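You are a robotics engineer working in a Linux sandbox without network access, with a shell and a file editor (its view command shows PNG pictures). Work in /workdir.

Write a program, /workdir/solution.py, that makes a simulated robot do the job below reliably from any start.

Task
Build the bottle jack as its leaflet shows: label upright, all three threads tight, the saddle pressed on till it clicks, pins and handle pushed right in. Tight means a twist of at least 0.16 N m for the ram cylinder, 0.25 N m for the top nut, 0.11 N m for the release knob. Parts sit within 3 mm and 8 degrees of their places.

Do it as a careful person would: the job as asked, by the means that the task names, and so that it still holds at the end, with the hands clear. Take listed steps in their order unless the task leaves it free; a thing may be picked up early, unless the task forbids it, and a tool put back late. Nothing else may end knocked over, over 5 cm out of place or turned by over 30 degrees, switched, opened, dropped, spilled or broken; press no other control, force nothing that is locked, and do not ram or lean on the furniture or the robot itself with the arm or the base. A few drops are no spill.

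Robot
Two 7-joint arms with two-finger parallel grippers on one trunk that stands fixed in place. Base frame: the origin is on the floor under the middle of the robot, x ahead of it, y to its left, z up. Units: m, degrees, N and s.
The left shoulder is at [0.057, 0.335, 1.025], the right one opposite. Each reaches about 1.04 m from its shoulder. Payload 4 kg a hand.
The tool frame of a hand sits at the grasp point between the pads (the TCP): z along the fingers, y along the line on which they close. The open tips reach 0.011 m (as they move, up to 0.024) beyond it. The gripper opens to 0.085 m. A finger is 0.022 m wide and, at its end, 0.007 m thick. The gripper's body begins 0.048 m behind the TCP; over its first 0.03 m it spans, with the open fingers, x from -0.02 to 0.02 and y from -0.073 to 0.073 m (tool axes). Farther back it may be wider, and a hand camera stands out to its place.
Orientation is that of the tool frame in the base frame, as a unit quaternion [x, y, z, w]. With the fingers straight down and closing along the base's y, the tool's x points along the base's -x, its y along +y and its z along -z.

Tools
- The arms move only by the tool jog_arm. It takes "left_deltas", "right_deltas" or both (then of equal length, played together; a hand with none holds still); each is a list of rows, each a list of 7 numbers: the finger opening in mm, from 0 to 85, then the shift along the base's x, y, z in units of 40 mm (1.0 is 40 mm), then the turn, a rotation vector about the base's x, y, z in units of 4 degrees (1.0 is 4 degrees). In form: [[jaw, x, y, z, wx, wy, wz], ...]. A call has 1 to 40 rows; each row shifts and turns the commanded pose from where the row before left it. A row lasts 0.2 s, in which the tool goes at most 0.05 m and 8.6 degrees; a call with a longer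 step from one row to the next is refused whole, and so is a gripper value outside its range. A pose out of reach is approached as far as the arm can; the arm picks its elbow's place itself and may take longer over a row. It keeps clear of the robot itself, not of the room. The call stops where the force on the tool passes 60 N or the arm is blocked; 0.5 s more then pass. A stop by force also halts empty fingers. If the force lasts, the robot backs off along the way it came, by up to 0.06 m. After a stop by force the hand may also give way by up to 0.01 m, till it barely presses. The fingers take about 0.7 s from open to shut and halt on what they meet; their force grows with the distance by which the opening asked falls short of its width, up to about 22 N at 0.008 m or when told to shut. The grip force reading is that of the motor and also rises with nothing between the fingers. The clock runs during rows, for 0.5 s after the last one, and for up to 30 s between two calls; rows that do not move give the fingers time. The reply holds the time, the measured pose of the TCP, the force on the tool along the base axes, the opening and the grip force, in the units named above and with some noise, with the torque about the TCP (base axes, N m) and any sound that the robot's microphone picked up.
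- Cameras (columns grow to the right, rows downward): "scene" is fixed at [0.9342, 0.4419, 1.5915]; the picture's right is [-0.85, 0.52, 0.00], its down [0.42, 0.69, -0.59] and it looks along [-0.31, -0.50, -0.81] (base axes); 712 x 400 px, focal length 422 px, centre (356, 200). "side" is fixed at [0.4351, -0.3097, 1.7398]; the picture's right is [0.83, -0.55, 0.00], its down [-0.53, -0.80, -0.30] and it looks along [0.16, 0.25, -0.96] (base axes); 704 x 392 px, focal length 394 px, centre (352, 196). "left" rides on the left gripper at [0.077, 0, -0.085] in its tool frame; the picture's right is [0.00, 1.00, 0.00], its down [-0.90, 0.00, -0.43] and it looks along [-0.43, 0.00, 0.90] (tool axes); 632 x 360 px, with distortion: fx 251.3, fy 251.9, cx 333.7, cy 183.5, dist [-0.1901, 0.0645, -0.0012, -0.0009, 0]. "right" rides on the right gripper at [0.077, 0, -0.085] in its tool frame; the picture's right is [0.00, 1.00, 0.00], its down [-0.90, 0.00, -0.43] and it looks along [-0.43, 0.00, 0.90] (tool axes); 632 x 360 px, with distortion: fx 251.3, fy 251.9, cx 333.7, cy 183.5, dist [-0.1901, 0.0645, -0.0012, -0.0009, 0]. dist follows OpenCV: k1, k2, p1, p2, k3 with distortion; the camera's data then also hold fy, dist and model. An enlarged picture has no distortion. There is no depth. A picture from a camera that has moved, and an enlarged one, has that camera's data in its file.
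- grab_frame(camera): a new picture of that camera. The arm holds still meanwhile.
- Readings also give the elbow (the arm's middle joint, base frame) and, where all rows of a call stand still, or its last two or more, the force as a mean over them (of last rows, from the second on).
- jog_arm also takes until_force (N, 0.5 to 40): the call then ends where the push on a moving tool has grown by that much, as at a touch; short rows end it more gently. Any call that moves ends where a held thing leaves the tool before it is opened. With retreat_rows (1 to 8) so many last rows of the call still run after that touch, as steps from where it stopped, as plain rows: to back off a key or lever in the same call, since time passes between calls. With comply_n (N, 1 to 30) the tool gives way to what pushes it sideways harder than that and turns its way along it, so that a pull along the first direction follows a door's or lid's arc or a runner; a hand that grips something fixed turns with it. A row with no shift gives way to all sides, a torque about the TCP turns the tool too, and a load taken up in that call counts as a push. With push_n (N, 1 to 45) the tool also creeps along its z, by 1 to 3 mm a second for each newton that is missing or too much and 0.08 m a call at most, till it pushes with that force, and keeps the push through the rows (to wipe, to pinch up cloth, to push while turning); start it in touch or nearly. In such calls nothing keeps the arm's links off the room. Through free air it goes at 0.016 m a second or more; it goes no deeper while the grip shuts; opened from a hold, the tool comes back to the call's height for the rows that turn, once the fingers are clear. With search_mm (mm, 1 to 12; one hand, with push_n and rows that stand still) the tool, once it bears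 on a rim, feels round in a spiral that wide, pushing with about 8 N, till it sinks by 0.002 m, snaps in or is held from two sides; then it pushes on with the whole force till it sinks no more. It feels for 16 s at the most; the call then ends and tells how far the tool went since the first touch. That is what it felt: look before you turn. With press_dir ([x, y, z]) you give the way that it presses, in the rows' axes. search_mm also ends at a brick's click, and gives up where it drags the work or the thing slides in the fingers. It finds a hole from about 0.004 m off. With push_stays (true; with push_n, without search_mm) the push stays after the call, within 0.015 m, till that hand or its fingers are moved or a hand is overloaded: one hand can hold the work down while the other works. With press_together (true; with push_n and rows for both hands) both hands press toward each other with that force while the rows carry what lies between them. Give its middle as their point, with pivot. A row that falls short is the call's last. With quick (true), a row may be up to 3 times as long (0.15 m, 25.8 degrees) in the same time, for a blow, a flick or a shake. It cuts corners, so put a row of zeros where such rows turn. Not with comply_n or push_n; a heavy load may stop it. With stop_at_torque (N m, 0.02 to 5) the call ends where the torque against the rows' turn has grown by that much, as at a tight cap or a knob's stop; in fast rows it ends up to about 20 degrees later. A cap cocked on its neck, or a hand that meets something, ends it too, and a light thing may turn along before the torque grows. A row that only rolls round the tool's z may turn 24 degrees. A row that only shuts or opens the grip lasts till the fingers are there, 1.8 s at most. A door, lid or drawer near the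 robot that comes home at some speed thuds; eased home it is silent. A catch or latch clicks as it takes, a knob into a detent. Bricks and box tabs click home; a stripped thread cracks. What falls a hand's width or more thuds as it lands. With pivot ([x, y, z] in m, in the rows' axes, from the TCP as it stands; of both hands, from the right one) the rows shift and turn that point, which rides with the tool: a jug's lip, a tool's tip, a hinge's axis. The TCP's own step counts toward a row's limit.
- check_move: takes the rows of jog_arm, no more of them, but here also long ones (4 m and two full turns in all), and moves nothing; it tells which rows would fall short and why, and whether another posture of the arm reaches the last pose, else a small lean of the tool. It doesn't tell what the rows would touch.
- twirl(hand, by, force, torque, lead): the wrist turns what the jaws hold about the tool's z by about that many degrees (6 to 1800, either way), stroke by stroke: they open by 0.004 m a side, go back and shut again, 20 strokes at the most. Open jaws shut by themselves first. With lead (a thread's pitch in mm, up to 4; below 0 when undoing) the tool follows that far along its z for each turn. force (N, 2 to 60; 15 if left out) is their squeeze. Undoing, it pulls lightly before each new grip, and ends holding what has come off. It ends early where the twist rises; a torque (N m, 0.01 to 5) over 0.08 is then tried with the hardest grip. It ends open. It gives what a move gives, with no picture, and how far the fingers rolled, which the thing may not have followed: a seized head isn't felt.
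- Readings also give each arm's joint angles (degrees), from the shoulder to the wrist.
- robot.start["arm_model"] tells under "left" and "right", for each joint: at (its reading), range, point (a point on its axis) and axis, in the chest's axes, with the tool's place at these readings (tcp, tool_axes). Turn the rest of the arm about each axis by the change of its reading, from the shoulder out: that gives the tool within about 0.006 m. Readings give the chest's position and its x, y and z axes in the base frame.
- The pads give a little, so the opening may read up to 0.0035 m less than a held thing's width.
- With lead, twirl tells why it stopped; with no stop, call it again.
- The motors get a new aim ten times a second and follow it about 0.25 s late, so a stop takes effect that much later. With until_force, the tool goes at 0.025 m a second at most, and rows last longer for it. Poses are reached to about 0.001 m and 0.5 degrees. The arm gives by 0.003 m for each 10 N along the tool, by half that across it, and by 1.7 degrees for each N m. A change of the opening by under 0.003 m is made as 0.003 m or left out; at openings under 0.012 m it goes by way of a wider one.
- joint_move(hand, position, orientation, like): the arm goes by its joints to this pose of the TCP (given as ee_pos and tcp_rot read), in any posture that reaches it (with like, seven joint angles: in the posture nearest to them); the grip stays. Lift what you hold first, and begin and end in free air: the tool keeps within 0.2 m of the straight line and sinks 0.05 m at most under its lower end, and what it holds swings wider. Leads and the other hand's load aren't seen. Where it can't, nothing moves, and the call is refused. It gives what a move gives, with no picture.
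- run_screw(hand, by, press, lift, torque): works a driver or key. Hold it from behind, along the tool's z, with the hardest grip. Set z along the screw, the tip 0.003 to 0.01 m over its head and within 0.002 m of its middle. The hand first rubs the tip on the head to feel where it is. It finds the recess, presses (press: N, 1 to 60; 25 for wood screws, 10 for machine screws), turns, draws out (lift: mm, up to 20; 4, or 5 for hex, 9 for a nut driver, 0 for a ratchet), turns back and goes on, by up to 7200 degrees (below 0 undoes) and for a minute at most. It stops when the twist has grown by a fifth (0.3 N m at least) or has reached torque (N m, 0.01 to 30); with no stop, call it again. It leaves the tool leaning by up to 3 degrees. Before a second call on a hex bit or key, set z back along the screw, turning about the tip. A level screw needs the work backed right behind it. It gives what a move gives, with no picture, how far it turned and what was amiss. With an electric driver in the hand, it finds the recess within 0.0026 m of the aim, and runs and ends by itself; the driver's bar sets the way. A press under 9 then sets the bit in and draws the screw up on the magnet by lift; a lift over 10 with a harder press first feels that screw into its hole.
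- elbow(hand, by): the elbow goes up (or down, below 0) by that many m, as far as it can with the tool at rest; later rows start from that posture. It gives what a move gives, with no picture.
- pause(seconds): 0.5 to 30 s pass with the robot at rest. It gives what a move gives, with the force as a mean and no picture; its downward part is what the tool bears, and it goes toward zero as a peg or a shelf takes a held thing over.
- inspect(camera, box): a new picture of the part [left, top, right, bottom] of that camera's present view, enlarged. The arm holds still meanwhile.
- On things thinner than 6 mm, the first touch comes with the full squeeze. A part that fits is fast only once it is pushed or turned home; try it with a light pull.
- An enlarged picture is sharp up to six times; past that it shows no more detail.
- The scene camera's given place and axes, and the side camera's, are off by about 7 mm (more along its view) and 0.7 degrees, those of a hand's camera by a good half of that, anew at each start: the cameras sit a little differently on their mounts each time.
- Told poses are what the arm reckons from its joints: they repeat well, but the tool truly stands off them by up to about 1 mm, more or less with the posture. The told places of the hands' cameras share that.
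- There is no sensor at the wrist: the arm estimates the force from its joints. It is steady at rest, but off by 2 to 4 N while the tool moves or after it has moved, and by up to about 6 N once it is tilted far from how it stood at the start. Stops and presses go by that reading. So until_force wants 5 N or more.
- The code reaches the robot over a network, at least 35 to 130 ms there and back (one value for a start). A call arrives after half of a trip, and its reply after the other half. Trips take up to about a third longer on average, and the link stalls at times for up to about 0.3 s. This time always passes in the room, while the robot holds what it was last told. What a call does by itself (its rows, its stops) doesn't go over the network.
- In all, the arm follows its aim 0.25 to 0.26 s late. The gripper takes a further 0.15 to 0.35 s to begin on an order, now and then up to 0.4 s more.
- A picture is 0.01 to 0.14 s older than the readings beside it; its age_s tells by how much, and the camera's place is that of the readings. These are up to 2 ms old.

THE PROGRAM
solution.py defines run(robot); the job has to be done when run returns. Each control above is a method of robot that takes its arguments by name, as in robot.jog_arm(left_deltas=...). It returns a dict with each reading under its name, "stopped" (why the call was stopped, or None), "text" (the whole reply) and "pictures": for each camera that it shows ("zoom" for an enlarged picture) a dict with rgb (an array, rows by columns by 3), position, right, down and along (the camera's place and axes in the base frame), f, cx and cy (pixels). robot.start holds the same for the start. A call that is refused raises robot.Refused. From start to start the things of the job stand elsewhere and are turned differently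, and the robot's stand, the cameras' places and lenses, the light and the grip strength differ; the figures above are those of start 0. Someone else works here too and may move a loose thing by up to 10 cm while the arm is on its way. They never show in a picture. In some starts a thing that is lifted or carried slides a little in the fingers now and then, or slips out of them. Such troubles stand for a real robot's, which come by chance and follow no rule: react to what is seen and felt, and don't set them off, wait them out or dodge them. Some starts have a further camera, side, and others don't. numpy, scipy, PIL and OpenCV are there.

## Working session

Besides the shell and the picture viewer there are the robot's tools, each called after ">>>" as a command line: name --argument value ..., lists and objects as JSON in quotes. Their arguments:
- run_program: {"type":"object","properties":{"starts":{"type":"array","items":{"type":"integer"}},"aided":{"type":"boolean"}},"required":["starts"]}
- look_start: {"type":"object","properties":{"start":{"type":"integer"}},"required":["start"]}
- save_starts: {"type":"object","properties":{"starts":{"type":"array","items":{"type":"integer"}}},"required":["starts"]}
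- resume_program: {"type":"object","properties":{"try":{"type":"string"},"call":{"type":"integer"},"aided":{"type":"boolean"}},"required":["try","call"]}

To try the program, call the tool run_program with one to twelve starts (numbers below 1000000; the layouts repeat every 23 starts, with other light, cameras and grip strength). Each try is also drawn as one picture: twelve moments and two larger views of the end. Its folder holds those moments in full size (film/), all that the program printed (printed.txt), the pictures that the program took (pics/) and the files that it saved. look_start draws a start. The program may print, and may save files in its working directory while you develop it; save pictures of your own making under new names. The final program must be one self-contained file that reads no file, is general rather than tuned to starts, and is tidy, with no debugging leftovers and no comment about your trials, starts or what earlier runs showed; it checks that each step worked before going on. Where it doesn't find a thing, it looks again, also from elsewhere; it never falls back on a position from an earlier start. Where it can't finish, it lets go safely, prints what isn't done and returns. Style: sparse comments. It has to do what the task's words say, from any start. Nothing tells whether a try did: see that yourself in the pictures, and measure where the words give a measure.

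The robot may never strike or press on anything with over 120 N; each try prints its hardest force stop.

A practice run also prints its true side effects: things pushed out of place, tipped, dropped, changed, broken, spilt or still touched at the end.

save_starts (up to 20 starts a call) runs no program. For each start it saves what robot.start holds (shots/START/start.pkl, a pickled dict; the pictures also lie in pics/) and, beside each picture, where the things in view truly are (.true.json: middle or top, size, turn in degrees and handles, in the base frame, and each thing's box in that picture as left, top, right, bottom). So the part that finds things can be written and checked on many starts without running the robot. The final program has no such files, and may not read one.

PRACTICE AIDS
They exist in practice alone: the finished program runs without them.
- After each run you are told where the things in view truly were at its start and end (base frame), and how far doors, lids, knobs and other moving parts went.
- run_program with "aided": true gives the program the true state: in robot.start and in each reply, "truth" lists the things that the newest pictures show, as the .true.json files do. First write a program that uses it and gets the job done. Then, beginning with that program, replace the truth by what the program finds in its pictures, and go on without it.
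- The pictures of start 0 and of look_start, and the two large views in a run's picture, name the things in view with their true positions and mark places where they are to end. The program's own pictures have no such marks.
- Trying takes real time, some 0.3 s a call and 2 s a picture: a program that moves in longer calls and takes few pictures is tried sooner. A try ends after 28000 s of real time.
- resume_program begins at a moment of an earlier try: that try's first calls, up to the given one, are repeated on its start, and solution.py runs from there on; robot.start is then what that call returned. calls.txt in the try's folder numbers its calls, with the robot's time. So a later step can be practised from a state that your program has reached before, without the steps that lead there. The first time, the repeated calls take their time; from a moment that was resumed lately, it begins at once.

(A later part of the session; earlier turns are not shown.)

```bash
cd /workdir; cat src/20_vision.py src/30_arm.py
```

```text
# ---------------------------------------------------------------- pictures

GREY, RED, YELLOW, BLUE = range(4)


def direction(normals):
    return np.round(np.arctan2(normals[:, 1], normals[:, 0]) * 12 / np.pi).astype(int) % 12


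def camera_pose(picture):
    return frame(picture["position"], picture["down"], picture["along"])


class View:
    """An undistorted picture with its camera's pose and the solids that stand in its way."""

    def __init__(self, picture, T, screens=(), white=None):
        self.rgb, self.white = picture["rgb"], white
        self.f, self.centre = picture["f"], np.array([picture["cx"], picture["cy"]]) - 0.5
        self.T, self.screens = T, list(screens)
        self.size = np.array(self.rgb.shape[1::-1])
        self.blank = np.zeros(self.rgb.shape[:2], bool)
        self.levels, self.stacks = {}, {}

    @property
    def eye(self):
        return self.T[:3, 3]

    def project(self, points):
        c = (points - self.eye) @ self.T[:3, :3]
        depth = np.maximum(c[..., 2], 0.01)
        return c[..., :2] / depth[..., None] * self.f + self.centre, depth

    def inside(self, uv, border=3):
        column, row = np.clip(uv, 0, self.size - 1).astype(int).T
        return ((uv > border) & (uv < self.size - 1 - border)).all(-1) & ~self.blank[row, column]

    def colours(self, points):
        uv = self.project(points)[0].astype(np.float32).reshape(len(points), -1, 2)
        rgb = cv2.remap(self.rgb, uv, None, cv2.INTER_LINEAR, borderMode=cv2.BORDER_REPLICATE)
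        return rgb.reshape(points.shape).astype(float)

    def tints(self, points):
        r, g, b = ((self.colours(points) + 10) / self.white).T
        return np.select([r > 1.6 * g, r > 1.45 * b, b > 1.35 * r], [RED, YELLOW, BLUE], GREY)

    def neutral(self):
        pixels = self.rgb[::4, ::4][~self.blank[::4, ::4]] + 10.0
        order = np.argsort(pixels[:, 0] / pixels[:, 2])
        return np.median(pixels[order[len(order) // 10:len(order) // 3]], axis=0)

    def slopes(self, level):
        """Slopes of log brightness in each colour at half size per level, in units of the picture's grain."""
        if level not in self.levels:
            image = self.rgb.astype(np.float32)
            for _ in range(level):
                image = cv2.pyrDown(image)
            image = np.log(cv2.GaussianBlur(image, (0, 0), 0.6 if level else 1.0) + 30)
            gx, gy = (cv2.Sobel(image, cv2.CV_32F, k, 1 - k, scale=0.125) for k in (1, 0))
            grain = max(np.percentile(np.sqrt((gx * gx + gy * gy).sum(2)), 35), 0.003)
            self.levels[level] = gx / grain, gy / grain
        return self.levels[level]

    def outlines(self, level):
        """For each of twelve directions, how much an edge stands out near each pixel."""
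        if level not in self.stacks:
            gx, gy = self.slopes(level)
            xx, xy, yy = (gx * gx).sum(2), (gx * gy).sum(2), (gy * gy).sum(2)
            layers = []
            for a in np.radians(np.arange(0, 180, 15)):
                across = np.maximum(xx * np.cos(a) ** 2 + xy * np.sin(2 * a) + yy * np.sin(a) ** 2, 0)
                clean = np.maximum(np.sqrt(across) - 1.5 * np.sqrt(np.maximum(xx + yy - across, 0)), 0) ** 2
                near = cv2.dilate((clean / (clean + 9)).astype(np.float32), np.ones((3, 3)))
                layers.append(np.pad(near - 0.7 * cv2.GaussianBlur(near, (0, 0), 6), 1))
            self.stacks[level] = np.array(layers)
        return self.stacks[level]

    def claim(self, shape, T, others):
        """Takes the edges of a known thing out of the search for the others."""
        uv, normal, _, _, inside = self.lay(T, shape.seen(T, self.eye, others))
        stack = self.outlines(1)
        layers, (columns, rows) = direction(normal[inside]), np.round(uv[inside] / 2).astype(int).T + 1
        for k, i, j in product((-1, 0, 1), range(-2, 3), range(-2, 3)):
            stack[(layers + k) % 12, rows + i, columns + j] = 0

    def lay(self, T, edges):
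        """Where the edges fall in the picture: points, normals, depths and weights, and which fall inside."""
        at = apply(T, edges.at)
        uv, depth = self.project(at)
        tangent = self.project(at + edges.along @ T[:3, :3].T * 1e-4)[0] - uv
        foreshortening = np.minimum(np.linalg.norm(tangent, axis=1) * depth / self.f / 1e-4, 1)
        normal = unit(tangent)[:, ::-1] * (1, -1)
        return uv, normal, depth, edges.weight * foreshortening, self.inside(uv) & (depth > 0.02)

    def search(self, uv, normal, spread):
        """The offset along each normal to the edge that the picture shows near it, and how sure that is."""
        level = int(np.clip(np.log2(max(spread, 1) / 1.8), 0, 3))
        scale = 2 ** level
        spread = max(spread / scale, 1.1)
        steps = np.arange(-int(2.5 * spread) - 2, int(2.5 * spread) + 3)
        line = uv[:, None] / scale + normal[:, None] * steps[:, None]
        tangent = (normal[:, ::-1] * (1, -1))[:, None]
        gx, gy = (sum(cv2.remap(g, (line + k * tangent).astype(np.float32), None, cv2.INTER_LINEAR)
                      for k in (-1.5, 0, 1.5)) / 3 for g in self.slopes(level))
        nx, ny = normal[:, None, None, 0], normal[:, None, None, 1]
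        across = np.linalg.norm(gx * nx + gy * ny, axis=2)
        lengthwise = np.linalg.norm(gy * nx - gx * ny, axis=2)[:, 1:-1]
        a, b, c = across[:, :-2], across[:, 1:-1], across[:, 2:]
        offset = steps[1:-1] + np.clip(0.5 * (c - a) / np.maximum(2 * b - a - c, 1e-6), -0.5, 0.5)
        clean = np.maximum(b - 1.5 * lengthwise, 0) * (b >= a) * (b > c)
        strength = clean ** 2 / (clean ** 2 + 9)
        near = strength * np.exp(-0.5 * (offset / spread) ** 2)
        pull = near * np.sqrt(clean)
        return scale * (pull * offset).sum(1) / (pull.sum(1) + 1e-9), near.max(1)


Fit = namedtuple("Fit", "T score length")
COARSE = (4, 2.5, 1.5, 0.8, 0.45, 0.3)
FINE = (1.5, 0.8, 0.45, 0.3)


def match(view, T, edges, spread):
    """For each edge sample: how a small motion of the shape shifts it, how far off it is, its weight and sureness."""
    uv, normal, depth, weight, inside = view.lay(T, edges)
    if inside.sum() < 4:
        return np.zeros((0, 6)), np.zeros(0), np.zeros(0), np.zeros(0)
    uv, normal, depth, weight, at = (a[inside] for a in (uv, normal, depth, weight, edges.at))
    offset, sure = view.search(uv, normal, spread * view.f / np.median(depth))
    pull = np.c_[normal, -(normal * (uv - view.centre)).sum(1) / view.f] @ view.T[:3, :3].T @ T[:3, :3]
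    return np.c_[pull, np.cross(at, pull)], offset * depth / view.f, weight, sure


def solve(measure, T, give, spreads):
    """Moves T, held to its start by give, till the matches that measure(T, spread) lists agree."""
    start, spring = T, give @ adjoint(T)
    stiffness = spring.T @ spring
    for spread in np.repeat(spreads, 3) * MM:
        J, off, weight, sure = map(np.concatenate, zip(*measure(T, spread)))
        w = weight * sure / (6 * MM * spread ** 2)
        H = J.T @ (J * w[:, None]) + stiffness
        T = T @ from_twist(np.linalg.solve(H, J.T @ (w * off) - stiffness @ twist_of(inv(start) @ T)))
    overall, floor = weight @ sure / (weight.sum() + 5 * MM), np.eye(3) * (0.02 * weight.sum() + MM)
    found, expected = (J[:, :3].T @ (J[:, :3] * w[:, None]) for w in (weight * sure, weight))
    weakest = np.linalg.eigvals(np.linalg.solve(expected + floor, found + overall * floor)).real.min()
    return Fit(T, float(overall + weakest) / 2, float(weight.sum()))


def fit(shape, T, views, give, others=(), spreads=COARSE):
    shown = {}

    def measure(T, spread):
        if spread not in shown:
            shown[spread] = [shape.seen(T, v.eye, [*v.screens, *others], 600) for v in views]
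        return [match(v, T, edges, spread) for v, edges in zip(views, shown[spread])]
    return solve(measure, T, give, spreads)


def mosaic(views, low, high, level, pixel=0.8 * MM):
    """Joins pictures taken from one spot into one that looks straight down on the area from low to high."""
    eye = views[0].eye
    grid = np.stack(np.meshgrid(np.arange(high[1], low[1], -pixel), np.arange(high[0], low[0], -pixel)), -1)
    points = np.dstack([grid[..., ::-1], np.full(grid.shape[:2], level)]).astype(np.float32)
    total, weights = np.zeros(points.shape, np.float32), np.zeros(points.shape[:2], np.float32)
    for view in views:
        uv = view.project(points)[0].astype(np.float32)
        weight = np.clip(np.minimum(uv, view.size - 1 - uv).min(2), 0, 40) ** 2 * view.f ** 2
        total += cv2.remap(view.rgb, uv, None, cv2.INTER_LINEAR) * weight[..., None]
        weights += weight
    picture = {"rgb": (total / np.maximum(weights, 1e-9)[..., None]).astype(np.uint8), "f": (eye[2] - level) / pixel,
               "cx": (high[1] - eye[1]) / pixel + 0.5, "cy": (high[0] - eye[0]) / pixel + 0.5}
    view = View(picture, frame(eye, -X, -Z), views[0].screens)
    view.blank = cv2.dilate((weights == 0).astype(np.uint8), np.ones((7, 7))) > 0
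    return view


def vote(shape, T, view, xs, ys, level):
    """How well the edges of a mosaic bear out the shape at T, shifted by each of xs and each of ys."""
    edges = shape.seen(T, view.eye, count=72)
    uv, normal, depth, weight, _ = view.lay(T, edges)
    stack, scale = view.outlines(level), 2 ** level
    rows, columns = (np.clip(np.round((uv[:, [k]] - np.outer(view.f / depth, steps)) / scale) + 1, 0, size - 1).astype(int)
                     for k, steps, size in zip((1, 0), (xs, ys), stack.shape[1:]))
    index = ((direction(normal)[:, None] * stack.shape[1] + rows) * stack.shape[2])[:, :, None] + columns[:, None]
    return np.tensordot(weight / (weight.sum() + 1e-9), stack.take(index), 1)


def hunt(shape, rests, views, low, high, count=8):
    """The likeliest poses of the shape between low and high; each rest is a pose and how far to turn it."""
    level = 2 if shape.radius > 0.1 else 1
    step, found, best = 1.2 * MM * 2 ** level, [], []
    cells = np.ceil((np.array(high) - low) / (0.35 if level == 2 else 0.19)).astype(int)
    xs, ys = (np.array_split(np.arange(a, b, step), n) for a, b, n in zip(low, high, cells))
    for rest, span in rests:
        width = np.linalg.norm(apply(rest, shape.hull)[:, :2], axis=1).max()
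        for yaw in np.linspace(0, span, int(np.radians(span) * width / (2 * step)) + 1, endpoint=False):
            for x, y in product(xs, ys):
                T = shift(x.mean(), y.mean()) @ turn(Z, yaw) @ rest
                votes = sum(vote(shape, T, view, x - x.mean(), y - y.mean(), level) for view in views)
                for _ in range(2):
                    i, j = np.unravel_index(votes.argmax(), votes.shape)
                    found.append((votes[i, j], shift(x[i] - x.mean(), y[j] - y.mean()) @ T))
                    votes[max(i - 5, 0):i + 6, max(j - 5, 0):j + 6] = -1
    for _, T in sorted(found, key=lambda f: -f[0])[:600]:
        if len(best) < count and all(norm(apply(T - B, shape.centre)) > 12 * MM or apart(T, B)[1] > 20 for B in best):
            best.append(T)
    return best


# ---------------------------------------------------------------- the arms

PARKS = {"left": (0.32, 0.48, 1.14), "right": (0.32, -0.35, 1.14)}


class Trouble(Exception):
    """A step went wrong in a way that calls for a fresh look and another try."""


class Stuck(Exception):
    """The job cannot go on."""


def upright(point, heading):
    """The pose with the fingers straight down and the camera looking along heading."""
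    return frame(point, np.cross(Z, heading), -Z)


def zyz(R, sign):
    return np.c_[np.arctan2(sign * R[:, 1, 2], sign * R[:, 0, 2]), sign * np.arccos(np.clip(R[:, 2, 2], -1, 1)),
                 np.arctan2(sign * R[:, 2, 1], -sign * R[:, 2, 0])]


class Linkage:
    """The kinematics of one arm, for many postures at once."""
    SWIVELS = np.radians([0, -15, 15, -35, 35, -60, 60])
    NEAREST, FARTHEST = 0.27, 0.729

    def __init__(self, model, chest):
        self.zero, self.range = np.array(model["at"]), np.array(model["range"])
        self.points, self.axes = apply(chest, model["point"]), unit(model["axis"]) @ chest[:3, :3].T
        self.tool = chest @ frame(model["tcp"], *model["tool_axes"][1:])
        (tool,), (points,), (axes,) = self.forward(np.zeros(7))
        self.signs, self.upright = np.sign(axes @ (Y + Z)), tool[:3, :3]
        self.shoulder = np.r_[points[0, :2], points[1, 2]]
        self.upper, self.lower, self.hand = np.diff([*points[1::2, 2], tool[2, 3]])

    def forward(self, q):
        """The tool's poses, and the points and directions of the joints' axes."""
        angles = np.radians(np.atleast_2d(q) - self.zero)
        T, points, axes = np.tile(EYE, (len(angles), 1, 1)), [], []
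        for point, axis, a in zip(self.points, self.axes, angles.T):
            points.append(T[:, :3, :3] @ point + T[:, :3, 3])
            axes.append(T[:, :3, :3] @ axis)
            step = np.tile(EYE, (len(angles), 1, 1))
            step[:, :3, :3] = Rotation.from_rotvec(np.outer(a, axis)).as_matrix()
            step[:, :3, 3] = point - step[:, :3, :3] @ point
            T = T @ step
        return T @ self.tool, np.stack(points, 1), np.stack(axes, 1)

    def wrist(self, T):
        return T[..., :3, 3] - self.hand * T[..., :3, 2] - self.shoulder

    def reach(self, T):
        return np.linalg.norm(self.wrist(T), axis=-1)

    def ideal(self, T, swivel, flip):
        """The closed solution for an arm whose axes meet in the shoulder and in the wrist."""
        n = unit(self.wrist(T))
        d = np.clip(self.reach(T), 0.15, self.upper + self.lower - 1e-4)
        up = unit(Z - n * n[:, 2:])
        out = np.cos(swivel)[:, None] * up + np.sin(swivel)[:, None] * np.cross(n, up)
        lift = np.arccos((self.upper ** 2 + d ** 2 - self.lower ** 2) / (2 * self.upper * d))[:, None]
        bend = np.arccos((d ** 2 - self.upper ** 2 - self.lower ** 2) / (2 * self.upper * self.lower))
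        x, z = np.sin(lift) * n - np.cos(lift) * out, np.cos(lift) * n + np.sin(lift) * out
        upper = np.stack([x, np.cross(z, x), z], 2)
        lower = upper @ Rotation.from_rotvec(np.outer(bend, Y)).as_matrix()
        hand = lower.transpose(0, 2, 1) @ T[:, :3, :3] @ self.upright.T
        lean = np.where((z[:, :2] * n[:, :2]).sum(1) < 0, -1, 1)
        return np.degrees(np.c_[zyz(upper, lean), bend, zyz(hand, flip)]) * self.signs

    def postures(self, poses):
        """The ways to take the tool through these poses with one kind of posture, and the strain of each."""
        swivel, flip = (a.ravel() for a in np.meshgrid(self.SWIVELS, (1, -1)))
        wanted = np.tile(poses, (len(swivel), 1, 1))
        aim = wanted.copy()
        for _ in range(3):
            q = self.ideal(aim, np.repeat(swivel, len(poses)), np.repeat(flip, len(poses)))
            miss = wanted[:, :3, 3] - self.forward(q)[0][:, :3, 3]
            aim[:, :3, 3] += miss
        q = q.reshape(len(swivel), len(poses), 7)
        room = np.minimum(q - self.range[:, 0], self.range[:, 1] - q).min((1, 2))
        smooth = np.abs(np.diff(q, axis=1)).max((1, 2), initial=0) < 45
        ok = (np.abs(miss).reshape(len(q), -1).max(1) < 3 * MM) & (room > 8) & smooth & (np.abs(q[..., 4]).max(1) < 115)
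        straight = np.maximum(20 - np.abs(q[:, :, 3::2]), 0).max((1, 2))
        strain = np.abs(q[..., 2]).max(1) / 60 + np.maximum(25 - room, 0) / 12 + straight / 10
        return q[ok], strain[ok]

    def bones(self, points):
        ends = points[:, [1, 3, 5, 6]]
        return np.concatenate([np.linspace(ends[:, k], ends[:, k + 1], 7, axis=1) for k in range(3)], 1)

    def raised(self, q, by):
        for _ in range(4):
            (tool,), (points,), (axes,) = self.forward(q)
            J = np.r_[np.cross(axes, pos(tool) - points).T, 0.15 * axes.T]
            q = q + np.degrees(J.T @ np.linalg.solve(J @ J.T + 0.004 * np.eye(6), np.r_[by / 4, 0, 0, 0]))
        return np.clip(q, self.range[:, 0] + 5, self.range[:, 1] - 5)


class Arm:
    """One arm with its gripper and camera. The opening is in mm; aim is the pose last commanded."""

    def __init__(self, robot, name):
        start = robot.start
        self.robot, self.name, self.side = robot, name, 1 if name == "left" else -1
        self.linkage = Linkage(start["arm_model"][name], frame(start["chest position"], *start["chest axes"][1:]))
        self.lens, self.mount = start["pictures"][name], MOUNT
        self.load, self.held, self.hold, self.white = None, EYE, None, None
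        self.engaged = False
        self.read(start)
        self.aim, self.jaw = self.T, min(self.opening, 85)
        self.park = upright(PARKS[name], X - 0.6 * self.side * Y)
        postures, strain = self.linkage.postures([self.park])
        self.home, self.partner = postures[strain.argmin(), 0], None

    def read(self, reply):
        self.T = shift(reply[f"{self.name}_ee_pos"])
        self.T[:3, :3] = Rotation.from_quat(reply[f"{self.name}_tcp_rot"]).as_matrix()
        self.q = np.array(reply[f"{self.name}_joint angles"])
        self.opening, self.squeeze = reply[f"{self.name}_opening"] / MM, reply[f"{self.name}_grip_force"]
        self.force = np.array(reply[f"{self.name}_contact_force"])
        self.stop, self.text = reply["stopped"] or "", reply["text"]

    def order(self, control, aim, **arguments):
        try:
            self.read(getattr(self.robot, control)(**arguments))
        except self.robot.Refused as refusal:
            raise Trouble(f"{control} was refused: {refusal}") from None
        self.aim = self.T if self.stop or aim is None else aim
        if self.load and "left the tool" in self.stop:
            self.opening = self.robot.pause(seconds=1)[f"{self.name}_opening"] / MM
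        if self.load and self.opening < 2:
            self.lose()

    def lose(self):
        part, self.load = self.load, None
        raise Trouble(f"the {part.name} is no longer in the fingers")

    def jog(self, rows, aim, **options):
        rows = [[float(self.jaw), *map(float, row)] for row in rows]
        self.order("jog_arm", aim, **{f"{self.name}_deltas": rows}, **options)

    def grip(self, opening):
        self.jaw = min(opening, 85)
        self.jog([np.zeros(6)], self.aim)

    def glide(self, legs, touch=10):
        """Goes straight through the poses, each at its own mm a row, and tells whether nothing stopped it."""
        rows, last = [], self.aim
        for T, step in legs:
            way, swing = pos(T) - pos(last), np.degrees(rotvec(T[:3, :3] @ last[:3, :3].T))
            count = int(np.ceil(max(norm(way) / (step * MM), norm(swing) / 5, 0.1)))
            rows += [(np.r_[way / 0.04, swing / 4] / count, blend(last, T, (k + 1) / count)) for k in range(count)]
            last = T
        for k in range(0, len(rows), 40):
            steps, poses = zip(*rows[k:k + 40])
            self.jog(steps, poses[-1], **({"until_force": touch} if touch else {}))
            if self.stop:
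                return False
        return True

    def move(self, T, step=10, touch=None):
        return self.glide([(T, step)], touch)

    def swing(self, q, T=None):
        """Goes to the posture q by the joints, in pieces short enough to keep to that line."""
        stops = np.linspace(self.q, q, int(np.abs(q - self.q).max() / 45) + 2)[1:]
        poses = list(self.linkage.forward(stops)[0])
        for like, pose in zip(stops, poses if T is None else poses[:-1] + [T]):
            self.order("joint_move", pose, hand=self.name, position=pos(pose).tolist(),
                       orientation=Rotation.from_matrix(pose[:3, :3]).as_quat().tolist(), like=like.tolist())
            if self.stop:
                raise Trouble(f"the {self.name} arm {self.stop}")

    def rolled(self):
        found = re.search(r"rolled\D*?(\d+)", self.text)
        return max(int(found[1]), 30) if found else 100

    def fingers(self):
        pads, body = gripper(int(round(self.opening)))
        return [s.moved(self.T) for s in pads + body[:-3]]

    def bulk(self, q):
        (tool,), (points,), _ = self.linkage.forward(q)
        ends = [points[1], points[3], points[5], apply(tool, Z * 0.02)]
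        return [tube(0, radius, -20, norm(b - a) / MM + 20, frame(a, unit(b - a)[[1, 2, 0]] * (1, -1, 2), b - a))
                for a, b, radius in zip(ends, ends[1:], (60, 55, 110))]

    def pixels(self, points):
        c = apply(inv(self.T @ self.mount), points)
        xy = np.clip(c[:, :2] / np.maximum(c[:, 2:], 0.01), -2, 2)
        r2, (k1, k2) = (xy ** 2).sum(1, keepdims=True), self.lens["dist"][:2]
        return xy * (1 + k1 * r2 + k2 * r2 ** 2) * self.lens["f"] + (self.lens["cx"], self.lens["cy"])

    def shoot(self, points, border=8):
        """An enlarged picture that holds these points, as far as the camera sees them."""
        size = np.array(self.lens["rgb"].shape[1::-1])
        uv = np.clip(self.pixels(points), 0, size)
        half = size / 2 * np.clip(((np.ptp(uv, axis=0) + 2 * border) / size).max(), 1 / 6, 1)
        middle = np.clip((uv.min(0) + uv.max(0)) / 2, half, size - half)
        box = [int(round(v)) for v in (*(middle - half), *(middle + half))]
        picture = self.robot.inspect(camera=self.name, box=box)["pictures"]["zoom"]
        self.T = frame(pos(self.T), *(camera_pose(picture) @ inv(MOUNT))[:3, 1:3].T)
        return View(picture, self.T @ self.mount, self.fingers(), self.white)

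    def overlook(self, low, high):
        """A picture of the table between low and high, joined from enlarged ones."""
        xs, ys = (np.linspace(a, b, 4) for a, b in zip(low, high))
        patches = [np.array(list(product(xs[i:i + 2], ys[j:j + 2], [TABLE]))) for i, j in product(range(3), repeat=2)]
        view = mosaic([self.shoot(patch) for patch in patches], low, high, TABLE)
        self.white = view.white = view.neutral()
        return view

    def calibrate(self):
        """Finds how the camera truly sits on the hand from the pads in its pictures."""
        to_camera, shots = inv(MOUNT), []
        for opening in (85, 45, 12):
            self.grip(opening)
            edges = pad_faces(self.opening)
            view = self.shoot(apply(self.T, edges.at), 22)
            view.T = EYE
            edges = Edges(apply(to_camera, edges.at), edges.along @ MOUNT[:3, :3], edges.weight)
            shots.append((view, edges, [apply(to_camera, p) for p in pad_patches(self.opening)]))
        ticks = np.arange(-12, 12.1, 0.8) * MM
        shifts = np.stack(np.meshgrid(ticks, ticks, ticks[::2] * 1.4), -1).reshape(-1, 3)
        contrast = sum(sign * np.log(view.colours(shifts[:, None] + patch).mean(2) + 30).mean(1)
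                       for view, _, patches in shots for sign, patch in zip((1, -1), patches))
        found = solve(lambda T, spread: [match(view, T, edges, spread) for view, edges, _ in shots],
                      shift(shifts[contrast.argmax()]), slack(EYE, 4, 0.35), (0.8, 0.5, 0.3, 0.2, 0.15))
        self.mount = MOUNT @ inv(found.T)
        return found.score > 0.4
```

```bash
cd /workdir; cat src/40_parts.py src/45_bench.py
```

```text
# ---------------------------------------------------------------- the parts, their places and the ways to hold them

TABLE = 0.74
ROUND = range(0, 360, 15)
TILTS = range(-165, 181, 15)
Hold = namedtuple("Hold", "T width gap spot cost dip", defaults=(EYE,))


def pinches(width, length, F, spins=(0,), offsets=(0,), bites=(3, 6, 10), sides=(-5, 0, 5), tilts=TILTS, gap=12, toll=0):
    """Ways to pinch a strip along F's z axis; the fingertips go past the aim by bite, tilted about the closing axis."""
    tip, found = tip_reach(width), []
    strip = np.outer(np.linspace(-0.5, 0.5, 61) * length * MM, Z)
    for spin, offset, bite, side, tilt in product(spins, offsets, bites, sides, tilts):
        T = mm(z=offset) @ turn(Z, spin) @ turn(Y, 180 - tilt) @ mm(side, 0, bite - tip)
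        x, _, z = apply(inv(T), strip).T / MM
        on = (abs(x) < 9) & (z < tip - 1) & (z > tip - 36)
        if on.mean() * length > 3.5:
            found.append(Hold(F @ T, width, gap, apply(F, strip[on].mean(0)), toll + 5 / (on.mean() * length) + abs(side) / 20))
    return found


def wall_pinches(radius):
    """Ways to take a ring's wall between the corners of the pads, which dip on to what it lies on.
    On a pedestal they close at a slant, so that one corner gets in between the ring and the spigot."""
    holds = []
    for slant, tilt, side in product((0, 30, 35), (25, 35, 45), (1, -1)):
        wall = mm(0, side * radius, 2) @ turn(X, -side * slant) @ mm(z=0.3)
        tool = turn(Y, 180 + tilt) @ mm(11, 0, -tip_reach(4))
        dip = inv(tool) @ mm(0, side * slant / 30, -4.5) @ tool
        holds.append(Hold(wall @ tool, 4, 9, pos(wall), 0.5 * (slant == 30), dip))
    return holds


def pokes(top, tilts, opening=0):
    """Ways to set the fingertips, or their front edge, on the trailing end of a part."""
    return [Hold(mm(z=top) @ turn(Y, 180 - tilt) @ mm(-11 * np.sign(tilt), 0, -tip_reach(opening)), opening, 0, Z * top * MM, 0)
            for tilt in tilts]


def twists(width, tips, gap=10):
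    return [Hold(mm(z=tips + tip_reach(width)) @ turn(Y, 180), width, gap, Z * tips * MM, 0)]


def suits(shape, hold):
    """Whether the part keeps out of the fingers' way and off the rest of the hand."""
    points = apply(inv(hold.T), shape.hull)
    x, y, z = points.T / MM
    beside = abs(y) - hold.width / 2
    in_way = (abs(x) < 12) & (beside > 0.9) & (beside < hold.gap / 2 + 7.5) & (z < tip_reach(hold.width))
    at_palm = (abs(x) < 32) & (z < -46)
    return not (in_way | at_palm).any() and clearance(points, gripper(round(hold.width))[1], 2 * MM).min() > 0.6 * MM


class Grips:
    """A set of holds, each of which may be taken at any of these spins about the part's z axis."""

    def __init__(self, holds, spins=ROUND):
        self.holds = holds
        self.tools = np.array([turn(Z, a) for a in spins])[:, None] @ np.array([hold.T for hold in holds])
        self.spots = np.array([apply(turn(Z, a), [hold.spot for hold in holds]) for a in spins])
        self.costs = np.array([hold.cost for hold in holds])
        self.corners = np.array([hand_corners(round(hold.width)) for hold in holds])

    def shun(self, failed):
        """Makes a hold that failed, and those like it, dearer."""
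        gaps = np.array([apart(hold.T, failed.T) for hold in self.holds])
        self.costs = self.costs + np.exp(-((gaps / (6 * MM, 20)) ** 2).sum(1))


class Thing:
    """Something on the bench. Its rests are the ways that it can lie, each with the span of yaws that look different.
    A fit has to score more than bar to tell it from its empty seat."""

    def __init__(self, name, shape, rests, tints=(GREY,), seat=None, bar=0.36):
        self.name, self.shape, self.tints, self.seat, self.bar = name, shape, tints, seat, bar
        self.rests = [(self.grounded(R), span) for R, span in rests]
        self.T, self.fitted, self.misses = None, False, []

    def grounded(self, R):
        x, y, _ = apply(R, self.shape.centre)
        return shift(-x, -y, -apply(R, self.shape.hull)[:, 2].min()) @ R

    @property
    def centre(self):
        return apply(self.T, self.shape.centre)

    @property
    def solids(self):
        return [] if self.T is None else self.shape.placed(self.T)


class Part(Thing):
    """A part of the jack. It goes down its z axis to goal, a pose on the base, and meets the part named into
    entry mm before that. It is let go at one of shorts mm before it and comes to rest drop mm before it."""

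    def __init__(self, name, shape, rests, holds, goal, entry, shorts=(0,), into="base", spins=ROUND, clear=0,
                 drop=0, play=1.2, middle=None, overhang=25, soft=False, **known):
        super().__init__(name, shape, rests, **known)
        self.holds, self.spins, self.goal, self.into, self.soft = holds, spins, goal, into, soft
        self.entry, self.clear, self.shorts, self.overhang = entry, max(entry, clear), shorts, overhang
        self.drop, self.play = drop, play
        self.middle = shape.centre if middle is None else np.array(middle) * MM
        self.either_end = shape is CYLINDER

    @cached_property
    def grips(self):
        return Grips([hold for hold in self.holds() if self.soft or suits(self.shape, hold)], self.spins)

    def reversed(self):
        return self.T @ turn(Y, 180, self.shape.centre)


def tipped(*degrees):
    return [(turn(Y, d), 360 if d % 180 else 0) for d in degrees]


def pin(name, seat, y):
    return Part(name, PIN, tipped(84.5, 180), lambda: pinches(16, 9, mm(z=35), offsets=(0, 3, 6), bites=(4, 6, 9), gap=9),
                mm(20.5, y, 85) @ turn(Y, -90), 30, (7, 12), drop=12, middle=(0, 0, 24), tints=(YELLOW, GREY), bar=0.48,
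                seat=("pump board", mm(-63, seat, 34.6) @ turn(Y, -90)))


def catalogue():
    """The boards, the base and the parts in the order of the leaflet."""
    flat, wood = [(EYE, 360)], (YELLOW, RED)
    lever_rests = flat + [(R, 360) for R in (turn(Y, 90), turn(Y, -90), turn(Y, 180), turn(X, 90), turn(X, -90))]
    return [
        Thing("seal board", SEAL_BOARD, flat, wood),
        Thing("pump board", PUMP_BOARD, flat, wood),
        Thing("base", BASE, flat, (RED,)),
        Part("release knob", KNOB, tipped(0, 62, 90, 180), lambda: pinches(25, 10, mm(z=21.5)),
             mm(-43, -44, 17.5), 10.5, (3,), drop=3, middle=(0, 0, 20), seat=("pump board", mm(98, 4, 6.5))),
        Part("O-ring", O_RING, tipped(0), lambda: wall_pinches(26),
             mm(z=19.8), 20, (16.5,), soft=True, tints=None, bar=0.52, seat=("seal board", mm(-91, -45, 27))),
        Part("ram cylinder", CYLINDER, tipped(90, 0),
             lambda: pinches(31.8, 112, mm(z=59), offsets=(0, 12, 24, 48), bites=(6, 10, 18), sides=(0,)),
             mm(z=16), 14, (4.5,), drop=4.5, overhang=18, seat=("seal board", mm(91, -46, 6))),
        Part("oil tank", TANK, tipped(0, 90, 180),
             lambda: pinches(55.6, 98, mm(z=50), ROUND, (0, 25, 42), (10,), (0,), range(-135, 136, 15), gap=16),
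             mm(z=23), 8, spins=(0,), clear=111, tints=(RED, YELLOW), seat=("seal board", mm(88, 42, 18))),
        Part("ram", RAM, tipped(0, 90, 180),
             lambda: pinches(24, 146, mm(z=74.5), offsets=(0, 15, 52, 62), bites=(5, 10), sides=(0,)),
             mm(z=16), 118, (0, 45), "ram cylinder", overhang=15, tints=(GREY, YELLOW), seat=("seal board", mm(8, 52, 6))),
        Part("top nut", NUT, [(EYE, 60), (turn(Y, 180), 0), *tipped(90)],
             lambda: pinches(44, 13, mm(z=19.5)) + pinches(56.4, 10, mm(z=6), (0, 15, 30, 45), toll=0.4),
             mm(z=123), 42, (4,), "ram", range(0, 360, 60), drop=4, seat=("seal board", mm(2, -40, 18))),
        Part("wiper ring", WIPER, tipped(0), lambda: wall_pinches(14.6),
             mm(z=144.9), 20, (19,), "ram", soft=True, tints=None, bar=0.52, seat=("seal board", mm(-79, 52, 27))),
        Part("saddle", SADDLE, tipped(0, 40, 90, 180), lambda: pinches(36, 9, mm(z=15), bites=(1.5, 3, 6)),
             mm(z=155), 10, (1,), "ram", drop=1, middle=(0, 0, 14), seat=("pump board", mm(99, 66, 8))),
        Part("plunger", PLUNGER, [(EYE, 180), (turn(Y, 180), 180), (turn(Y, 90), 360), (turn(X, 87), 360)],
             lambda: pinches(12, 22, mm(z=68), (90,), (0, 4)) + pinches(20, 20, mm(z=67.5), (0,), (0, 4), toll=0.5),
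             mm(0, -84, 16), 40, (0, 22), spins=(0, 180), middle=(0, 0, 46), tints=(GREY, YELLOW),
             seat=("pump board", mm(38, 65, 6))),
        Part("lever", LEVER, lever_rests,
             lambda: pinches(19, 56, mm(0, -15, 14) @ ALONG_Y, (90, 270), (-19, -9, 4, 18), (4, 8), (0,))
             + pinches(25, 56, mm(0, -15, 12.5) @ ALONG_Y, (0, 180), (-19, -9, 4, 18), (4,), (0,), toll=0.5),
             mm(0, -54, 74), 22, (0,), "plunger", (0,), play=0.7, middle=(0, -27, 14), seat=("pump board", mm(-24.5, 65, 18))),
        pin("post pin", 62, -54),
        pin("plunger pin", 4, -84),
        Part("handle", HANDLE, tipped(88.7),
             lambda: pinches(15, 118, mm(z=60), offsets=(5, 20, 35, 45), bites=(5, 8), sides=(0,), tilts=range(-135, 136, 15)),
             mm(0, -97.3, 88) @ turn(X, 90), 38.2, into="lever", overhang=35, tints=(RED, GREY),
             seat=("pump board", mm(-95, -64.5, 37.5) @ ALONG_X))]


def room(base):
    """What stands round the work: the leaflet on its easel, the walls and the things at the far end of the bench."""
    return [block(0, 150, -310, 115, -20, 300, base @ mm(205) @ turn(Y, 22)), block(-260, 430, 380, 480, -10, 28, base),
            block(-260, 430, 480, 700, -10, 300, base), block(430, 600, -700, 700, -700, 1500, base),
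            block(-700, 600, -700, -544, -700, 1500, base)]


# ---------------------------------------------------------------- finding things

LOW, HIGH = (0.3, -0.58), (0.96, 0.48)
SURE, LIKELY, FAINT = 0.55, 0.42, 0.36


def lying(thing, T):
    return slack(shift(apply(T, thing.shape.centre)), (4, 4, 0.25), (0.3, 0.3, 5))


def nearest_fit(thing, starts, view, give, others):
    """The best fit from several starts; the first of them is preferred."""
    fits = [fit(thing.shape, starts[0], [view], give, others)]
    if fits[0].score < 0.65:
        fits += [fit(thing.shape, T, [view], give, others, FINE) for T in starts]
    return max(fits, key=lambda f: f.score + 0.02 * (f is fits[0]))


def label_pose(T, views, others):
    """The tank's pose with its label toward -x and upright, and whether an end of the label was in sight."""
    degrees, heights = np.arange(0, 360, 2), np.arange(23.5, 77)
    normals = circle(1, 0, len(degrees))
    points = apply(T, (28 * normals + heights[:, None, None] * Z) * MM).reshape(-1, 3)
    yellow = np.zeros(len(points))
    for view in views:
        facing = (unit(view.eye - points) * np.tile(normals @ T[:3, :3].T, (len(heights), 1))).sum(1) > 0.2
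        shows = facing & view.inside(view.project(points)[0]) & ~hidden(points, view.eye, [*view.screens, *others])
        r, g, b = ((view.colours(points) + 10) / view.white).T
        yellow += shows * ((g - b > 0.25 * r) * 1.0 - ((g < 0.65 * r) & (g - b < 0.15 * r)))
    windows = np.sign(yellow).reshape(len(heights), -1) @ (abs(wrap(degrees[:, None] - degrees)) < 63)
    votes = windows[6:-6].mean(0)
    likely = votes > votes.max() - 1.2
    middle = np.degrees(np.angle(np.exp(1j * np.radians(degrees[likely])).sum()))
    upright = (windows[-3:] - windows[:3]).mean(0)[votes.argmax()] > -15
    T = T @ turn(Z, middle + 180)
    return T if upright else T @ turn(X, 180, TANK.centre), likely.sum() < 6 and votes.max() > 6


class Bench:
    """What is known of the things on the bench. A thing's T is None while it is held or lost."""

    def __init__(self):
        self.things = {thing.name: thing for thing in catalogue()}
        self.fixtures = [thing for thing in self.things.values() if not isinstance(thing, Part)]
        self.parts = [thing for thing in self.things.values() if isinstance(thing, Part)]
        self.base, self.origin = self.things["base"], None

    def solids(self, *without):
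        return [s for thing in self.things.values() if thing not in without for s in thing.solids]

    def obstacles(self, *without):
        return self.solids(*without) + ([] if self.origin is None else room(self.origin))

    def level(self, point):
        """The height of the top that lies under this point."""
        slabs = [thing.solids[0] for thing in self.fixtures if thing.T is not None]
        return max([s.high[2] for s in slabs if (abs(s.local(point)) < s.size)[:2].all()], default=TABLE)

    def put(self, thing, T):
        if thing is self.base and thing.T is not None:
            for part in self.parts:
                if part.fitted:
                    part.T = T @ inv(thing.T) @ part.T
        thing.T = T

    def appraise(self, thing, T, views, spreads, tints=None):
        """Fits the thing in each view by itself and scores the mean pose by its edges, its colour and past misses."""
        others = self.solids(thing)
        fits = [fit(thing.shape, T, [view], lying(thing, T), others, spreads) for view in views]
        weights = np.array([f.length for f in fits]) + 1e-9
        score = np.average([f.score for f in fits], weights=weights)
        trust = weights * np.array([f.score + 0.01 for f in fits]) ** 4
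        T = blend(fits[0].T, fits[-1].T, trust[-1] / trust.sum())
        if tints:
            shares = []
            for f, view in zip(fits, views):
                skin = apply(f.T, thing.shape.hull)
                shows = view.inside(view.project(skin)[0]) & ~hidden(skin, view.eye, thing.shape.placed(f.T) + view.screens + others)
                shares += list(np.isin(view.tints(skin[shows]), tints)) if shows.any() else []
            score *= min(0.3 + np.mean(shares or [0]), 1)
        misses = sum(norm(miss - apply(T, thing.shape.centre)) < 10 * MM for miss in thing.misses)
        return Fit(T, score * 0.8 ** misses, weights.sum())

    def claim(self, thing, mosaics):
        for view in mosaics:
            view.claim(thing.shape, self.appraise(thing, thing.T, [view], (2, 1)).T, self.solids(thing))

    def stays(self, thing, mosaics):
        """Whether the thing plainly is where it was last seen."""
        if thing.T is None:
            return False
        found = self.appraise(thing, thing.T, mosaics, (3, 1.6, 0.9))
        if found.score < 0.5 or norm(apply(found.T, thing.shape.centre) - thing.centre) > 5 * MM:
            return False
        self.claim(thing, mosaics)
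        return True

    def identify(self, thing, candidates, mosaics, arms, needed, tints=None):
        """Takes the candidate that enlarged pictures bear out best, if one is good enough."""
        ranked = sorted((self.appraise(thing, T, mosaics, (3, 1.6, 0.9), tints) for T in candidates), key=lambda f: -f.score)
        best = None
        for rough in ranked[:4]:
            if rough.score < 0.25 or best and best.score > rough.score - 0.05:
                break
            views = mosaics if thing in self.fixtures else [arm.shoot(apply(rough.T, thing.shape.hull), 6) for arm in arms]
            found = rough if thing in self.fixtures else self.appraise(thing, rough.T, views, (2, 1, 0.6, 0.4), tints)
            if found.score > (best.score if best else max(needed, thing.bar)):
                best, seen = found, views
        if best:
            self.put(thing, label_pose(best.T, seen, self.solids(thing))[0] if thing.shape is TANK else best.T)
            self.claim(thing, mosaics)
        return bool(best)

    def hunt_for(self, thing, rests, level, mosaics, arms, needed):
        rests = [(shift(z=level) @ T, span) for T, span in rests]
        others = self.solids(thing)
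        candidates = [T for T in hunt(thing.shape, rests, mosaics, LOW, HIGH, 40)
                      if abs(self.level(apply(T, thing.shape.centre)) - level) < 3 * MM
                      and clearance(apply(T, thing.shape.hull), others, MM).min() > -5 * MM][:8]
        if thing in self.fixtures:
            candidates = [T @ turn(Z, a, thing.shape.centre) for T in candidates[:3] for a in (0, 180)]
        return self.identify(thing, candidates, mosaics, arms, needed, thing.tints)

    def survey(self, arms, due):
        """Looks over the table from where the hands are; due is the part that may have dropped into its place."""
        mosaics = [arm.overlook(LOW, HIGH) for arm in arms]
        for thing in self.fixtures:
            if not self.stays(thing, mosaics):
                self.hunt_for(thing, thing.rests, TABLE, mosaics, arms, LIKELY)
        if self.base.T is None:
            return
        self.origin = self.base.T if self.origin is None else self.origin
        missing = []
        for part in self.parts:
            if part.fitted:
                self.claim(part, mosaics)
            elif part is due or not self.stays(part, mosaics):
                board, seat = self.things[part.seat[0]].T, part.seat[1]
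                places = ([] if part.T is None else [part.T]) + ([] if board is None else [board @ seat])
                if not self.identify(part, places, mosaics, arms, LIKELY):
                    part.T = None
                    missing.append(part)
        if due in missing and self.identify(due, [self.base.T @ due.goal @ mm(z=due.drop)], mosaics, arms, SURE):
            due.fitted = True
        missing.sort(key=lambda part: -part.shape.radius)
        for everywhere, part in product((False, True), missing):
            levels = (TABLE, TABLE + 17 * MM) if everywhere else (TABLE,)
            for level in levels:
                if part.T is None:
                    self.hunt_for(part, part.rests[:None if everywhere else 1], level, mosaics, arms, LIKELY if everywhere else SURE)

    def spot(self, arm, thing):
        """Measures a lying thing from close by."""
        view = arm.shoot(apply(thing.T, thing.shape.hull), 14)
        starts = [mm(x, y) @ thing.T for x, y in product((0, -3, 3), repeat=2)]
        found = nearest_fit(thing, starts, view, lying(thing, thing.T), self.solids(thing))
        if found.score < thing.bar:
            thing.misses.append(thing.centre)
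            thing.T = None
            raise Trouble(f"the {thing.name} is not where it was seen")
        thing.T = found.T

    def spot_base(self, arm, others=()):
        view = arm.shoot(apply(self.base.T, BASE.hull))
        flat = shift(*self.base.T[:2, 3], TABLE) @ turn(Z, yaw_of(self.base.T))
        starts = [mm(x, y) @ flat for x, y in ((0, 0), (4, 0), (-4, 0), (0, 4), (0, -4))]
        give = slack(flat @ mm(0, -34, 20), (3, 3, 0.5), (0.2, 0.2, 3))
        found = nearest_fit(self.base, starts, view, give, [*self.solids(self.base), *others])
        if found.score < FAINT and found.length > 60 * MM:
            raise Trouble("the base is not where it was seen")
        if found.score > LIKELY:
            self.put(self.base, found.T)

    def spot_load(self, arm, view):
        """Measures how the held part sits in the fingers, where it may have slid or swung."""
        part, T, others = arm.load, arm.T @ arm.held, self.solids()
        if part.soft:
            pinch = arm.T @ mm(-10, 0, tip_reach(4) - 1)
            found = fit(part.shape, T, [view], slack(pinch, (1, 0.3, 1), (2.5, 2.5, 2.5)), others, (2.5, *FINE))
            arm.held = inv(arm.T) @ (found.T if found.score > LIKELY else T)
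            return True
        pinch = arm.T @ mm(z=tip_reach(arm.opening) - 7)
        found = fit(part.shape, T, [view], slack(pinch, (0.8, 0.3, 0.4), (0.4, 0.8, 0.4)), others, FINE)
        if found.score < 0.8:
            starts = [mm(z=-down) @ turn(arm.T[:3, 1], swing, pos(pinch)) @ T for down in (0, 3, 6, 10) for swing in (0, -7, 7)]
            loose = nearest_fit(part, starts, view, slack(pinch, (5, 0.4, 5), (0.6, 8, 1)), others)
            found = loose if loose.score > found.score + 0.04 else found
        if found.score > FAINT:
            arm.held = inv(arm.T) @ found.T
        return found.score > FAINT

    def spot_place(self, arm):
        """Measures the held part and its place on the jack in one picture, and gives that place."""
        part = arm.load
        into, T = self.things[part.into], arm.T @ arm.held
        self.spot_base(arm, part.shape.placed(T))
        mouth = apply(self.base.T @ part.goal @ mm(z=part.entry), circle(0.03, 0, 8))
        view = arm.shoot(np.r_[apply(T, part.shape.hull), mouth], 12)
        if not self.spot_load(arm, view):
            return None
        give = slack(shift(mouth.mean(0)), (1.2, 1.2, 0.3), (0.3, 0.3, 0.3 if into is self.base else 1))
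        if into.shape is LEVER:
            give = slack(into.T, (0.7, 0.7, 1), (2, 1, 2))
        found = fit(into.shape, into.T, [view], give, self.solids(into) + part.shape.placed(arm.T @ arm.held), (2, *FINE))
        seen = found.T if found.score > LIKELY else into.T
        if into.shape is LEVER:
            return seen @ inv(into.goal) @ part.goal
        return shift(apply(seen @ inv(into.T), mouth.mean(0)) - mouth.mean(0)) @ self.base.T @ part.goal

    def height(self, part, arms, around):
        """How many mm short of its place a fitted part is, looked for at these heights; None if it is not there."""
        place = self.base.T @ part.goal
        place = frame(pos(place), part.T[:3, 1], place[:3, 2])
        views = [arm.shoot(apply(place @ mm(z=np.mean(around)), part.shape.hull), 14) for arm in arms]
        give = slack(place, (0.6, 0.6, 6), (1, 1, 15 if part.shape is NUT else 2))
        if part.shape is HANDLE:
            give = slack(place, (1, 1, 6), (5, 5, 1))
        others = self.solids(part)
        found = max((fit(part.shape, place @ mm(z=z), views, give, others, (2.5, *FINE)) for z in around), key=lambda f: f.score)
        if found.score < (part.bar if part.soft else FAINT):
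            return None
        part.T = found.T
        return (inv(place) @ found.T)[2, 3] / MM

    def free_spots(self, part, count=10):
        """Spots on the table, some way apart, with the most room round them."""
        grid = apply(self.origin, np.array(list(product(range(-215, 140, 20), range(-400, 330, 20), [12]))) * MM)
        space = clearance(grid, self.obstacles(part), 0.1)
        space = np.minimum(space, (grid - pos(self.origin)) @ self.origin[:3, 0] + 0.265)
        worth = space - 0.15 * np.hypot(grid[:, 0] - 0.5, grid[:, 1])
        spots = []
        for i in np.argsort(-worth):
            if len(spots) < count and space[i] > 0.035 and all(norm(grid[i, :2] - other) > 0.05 for other in spots):
                spots.append(grid[i, :2])
        return spots
```

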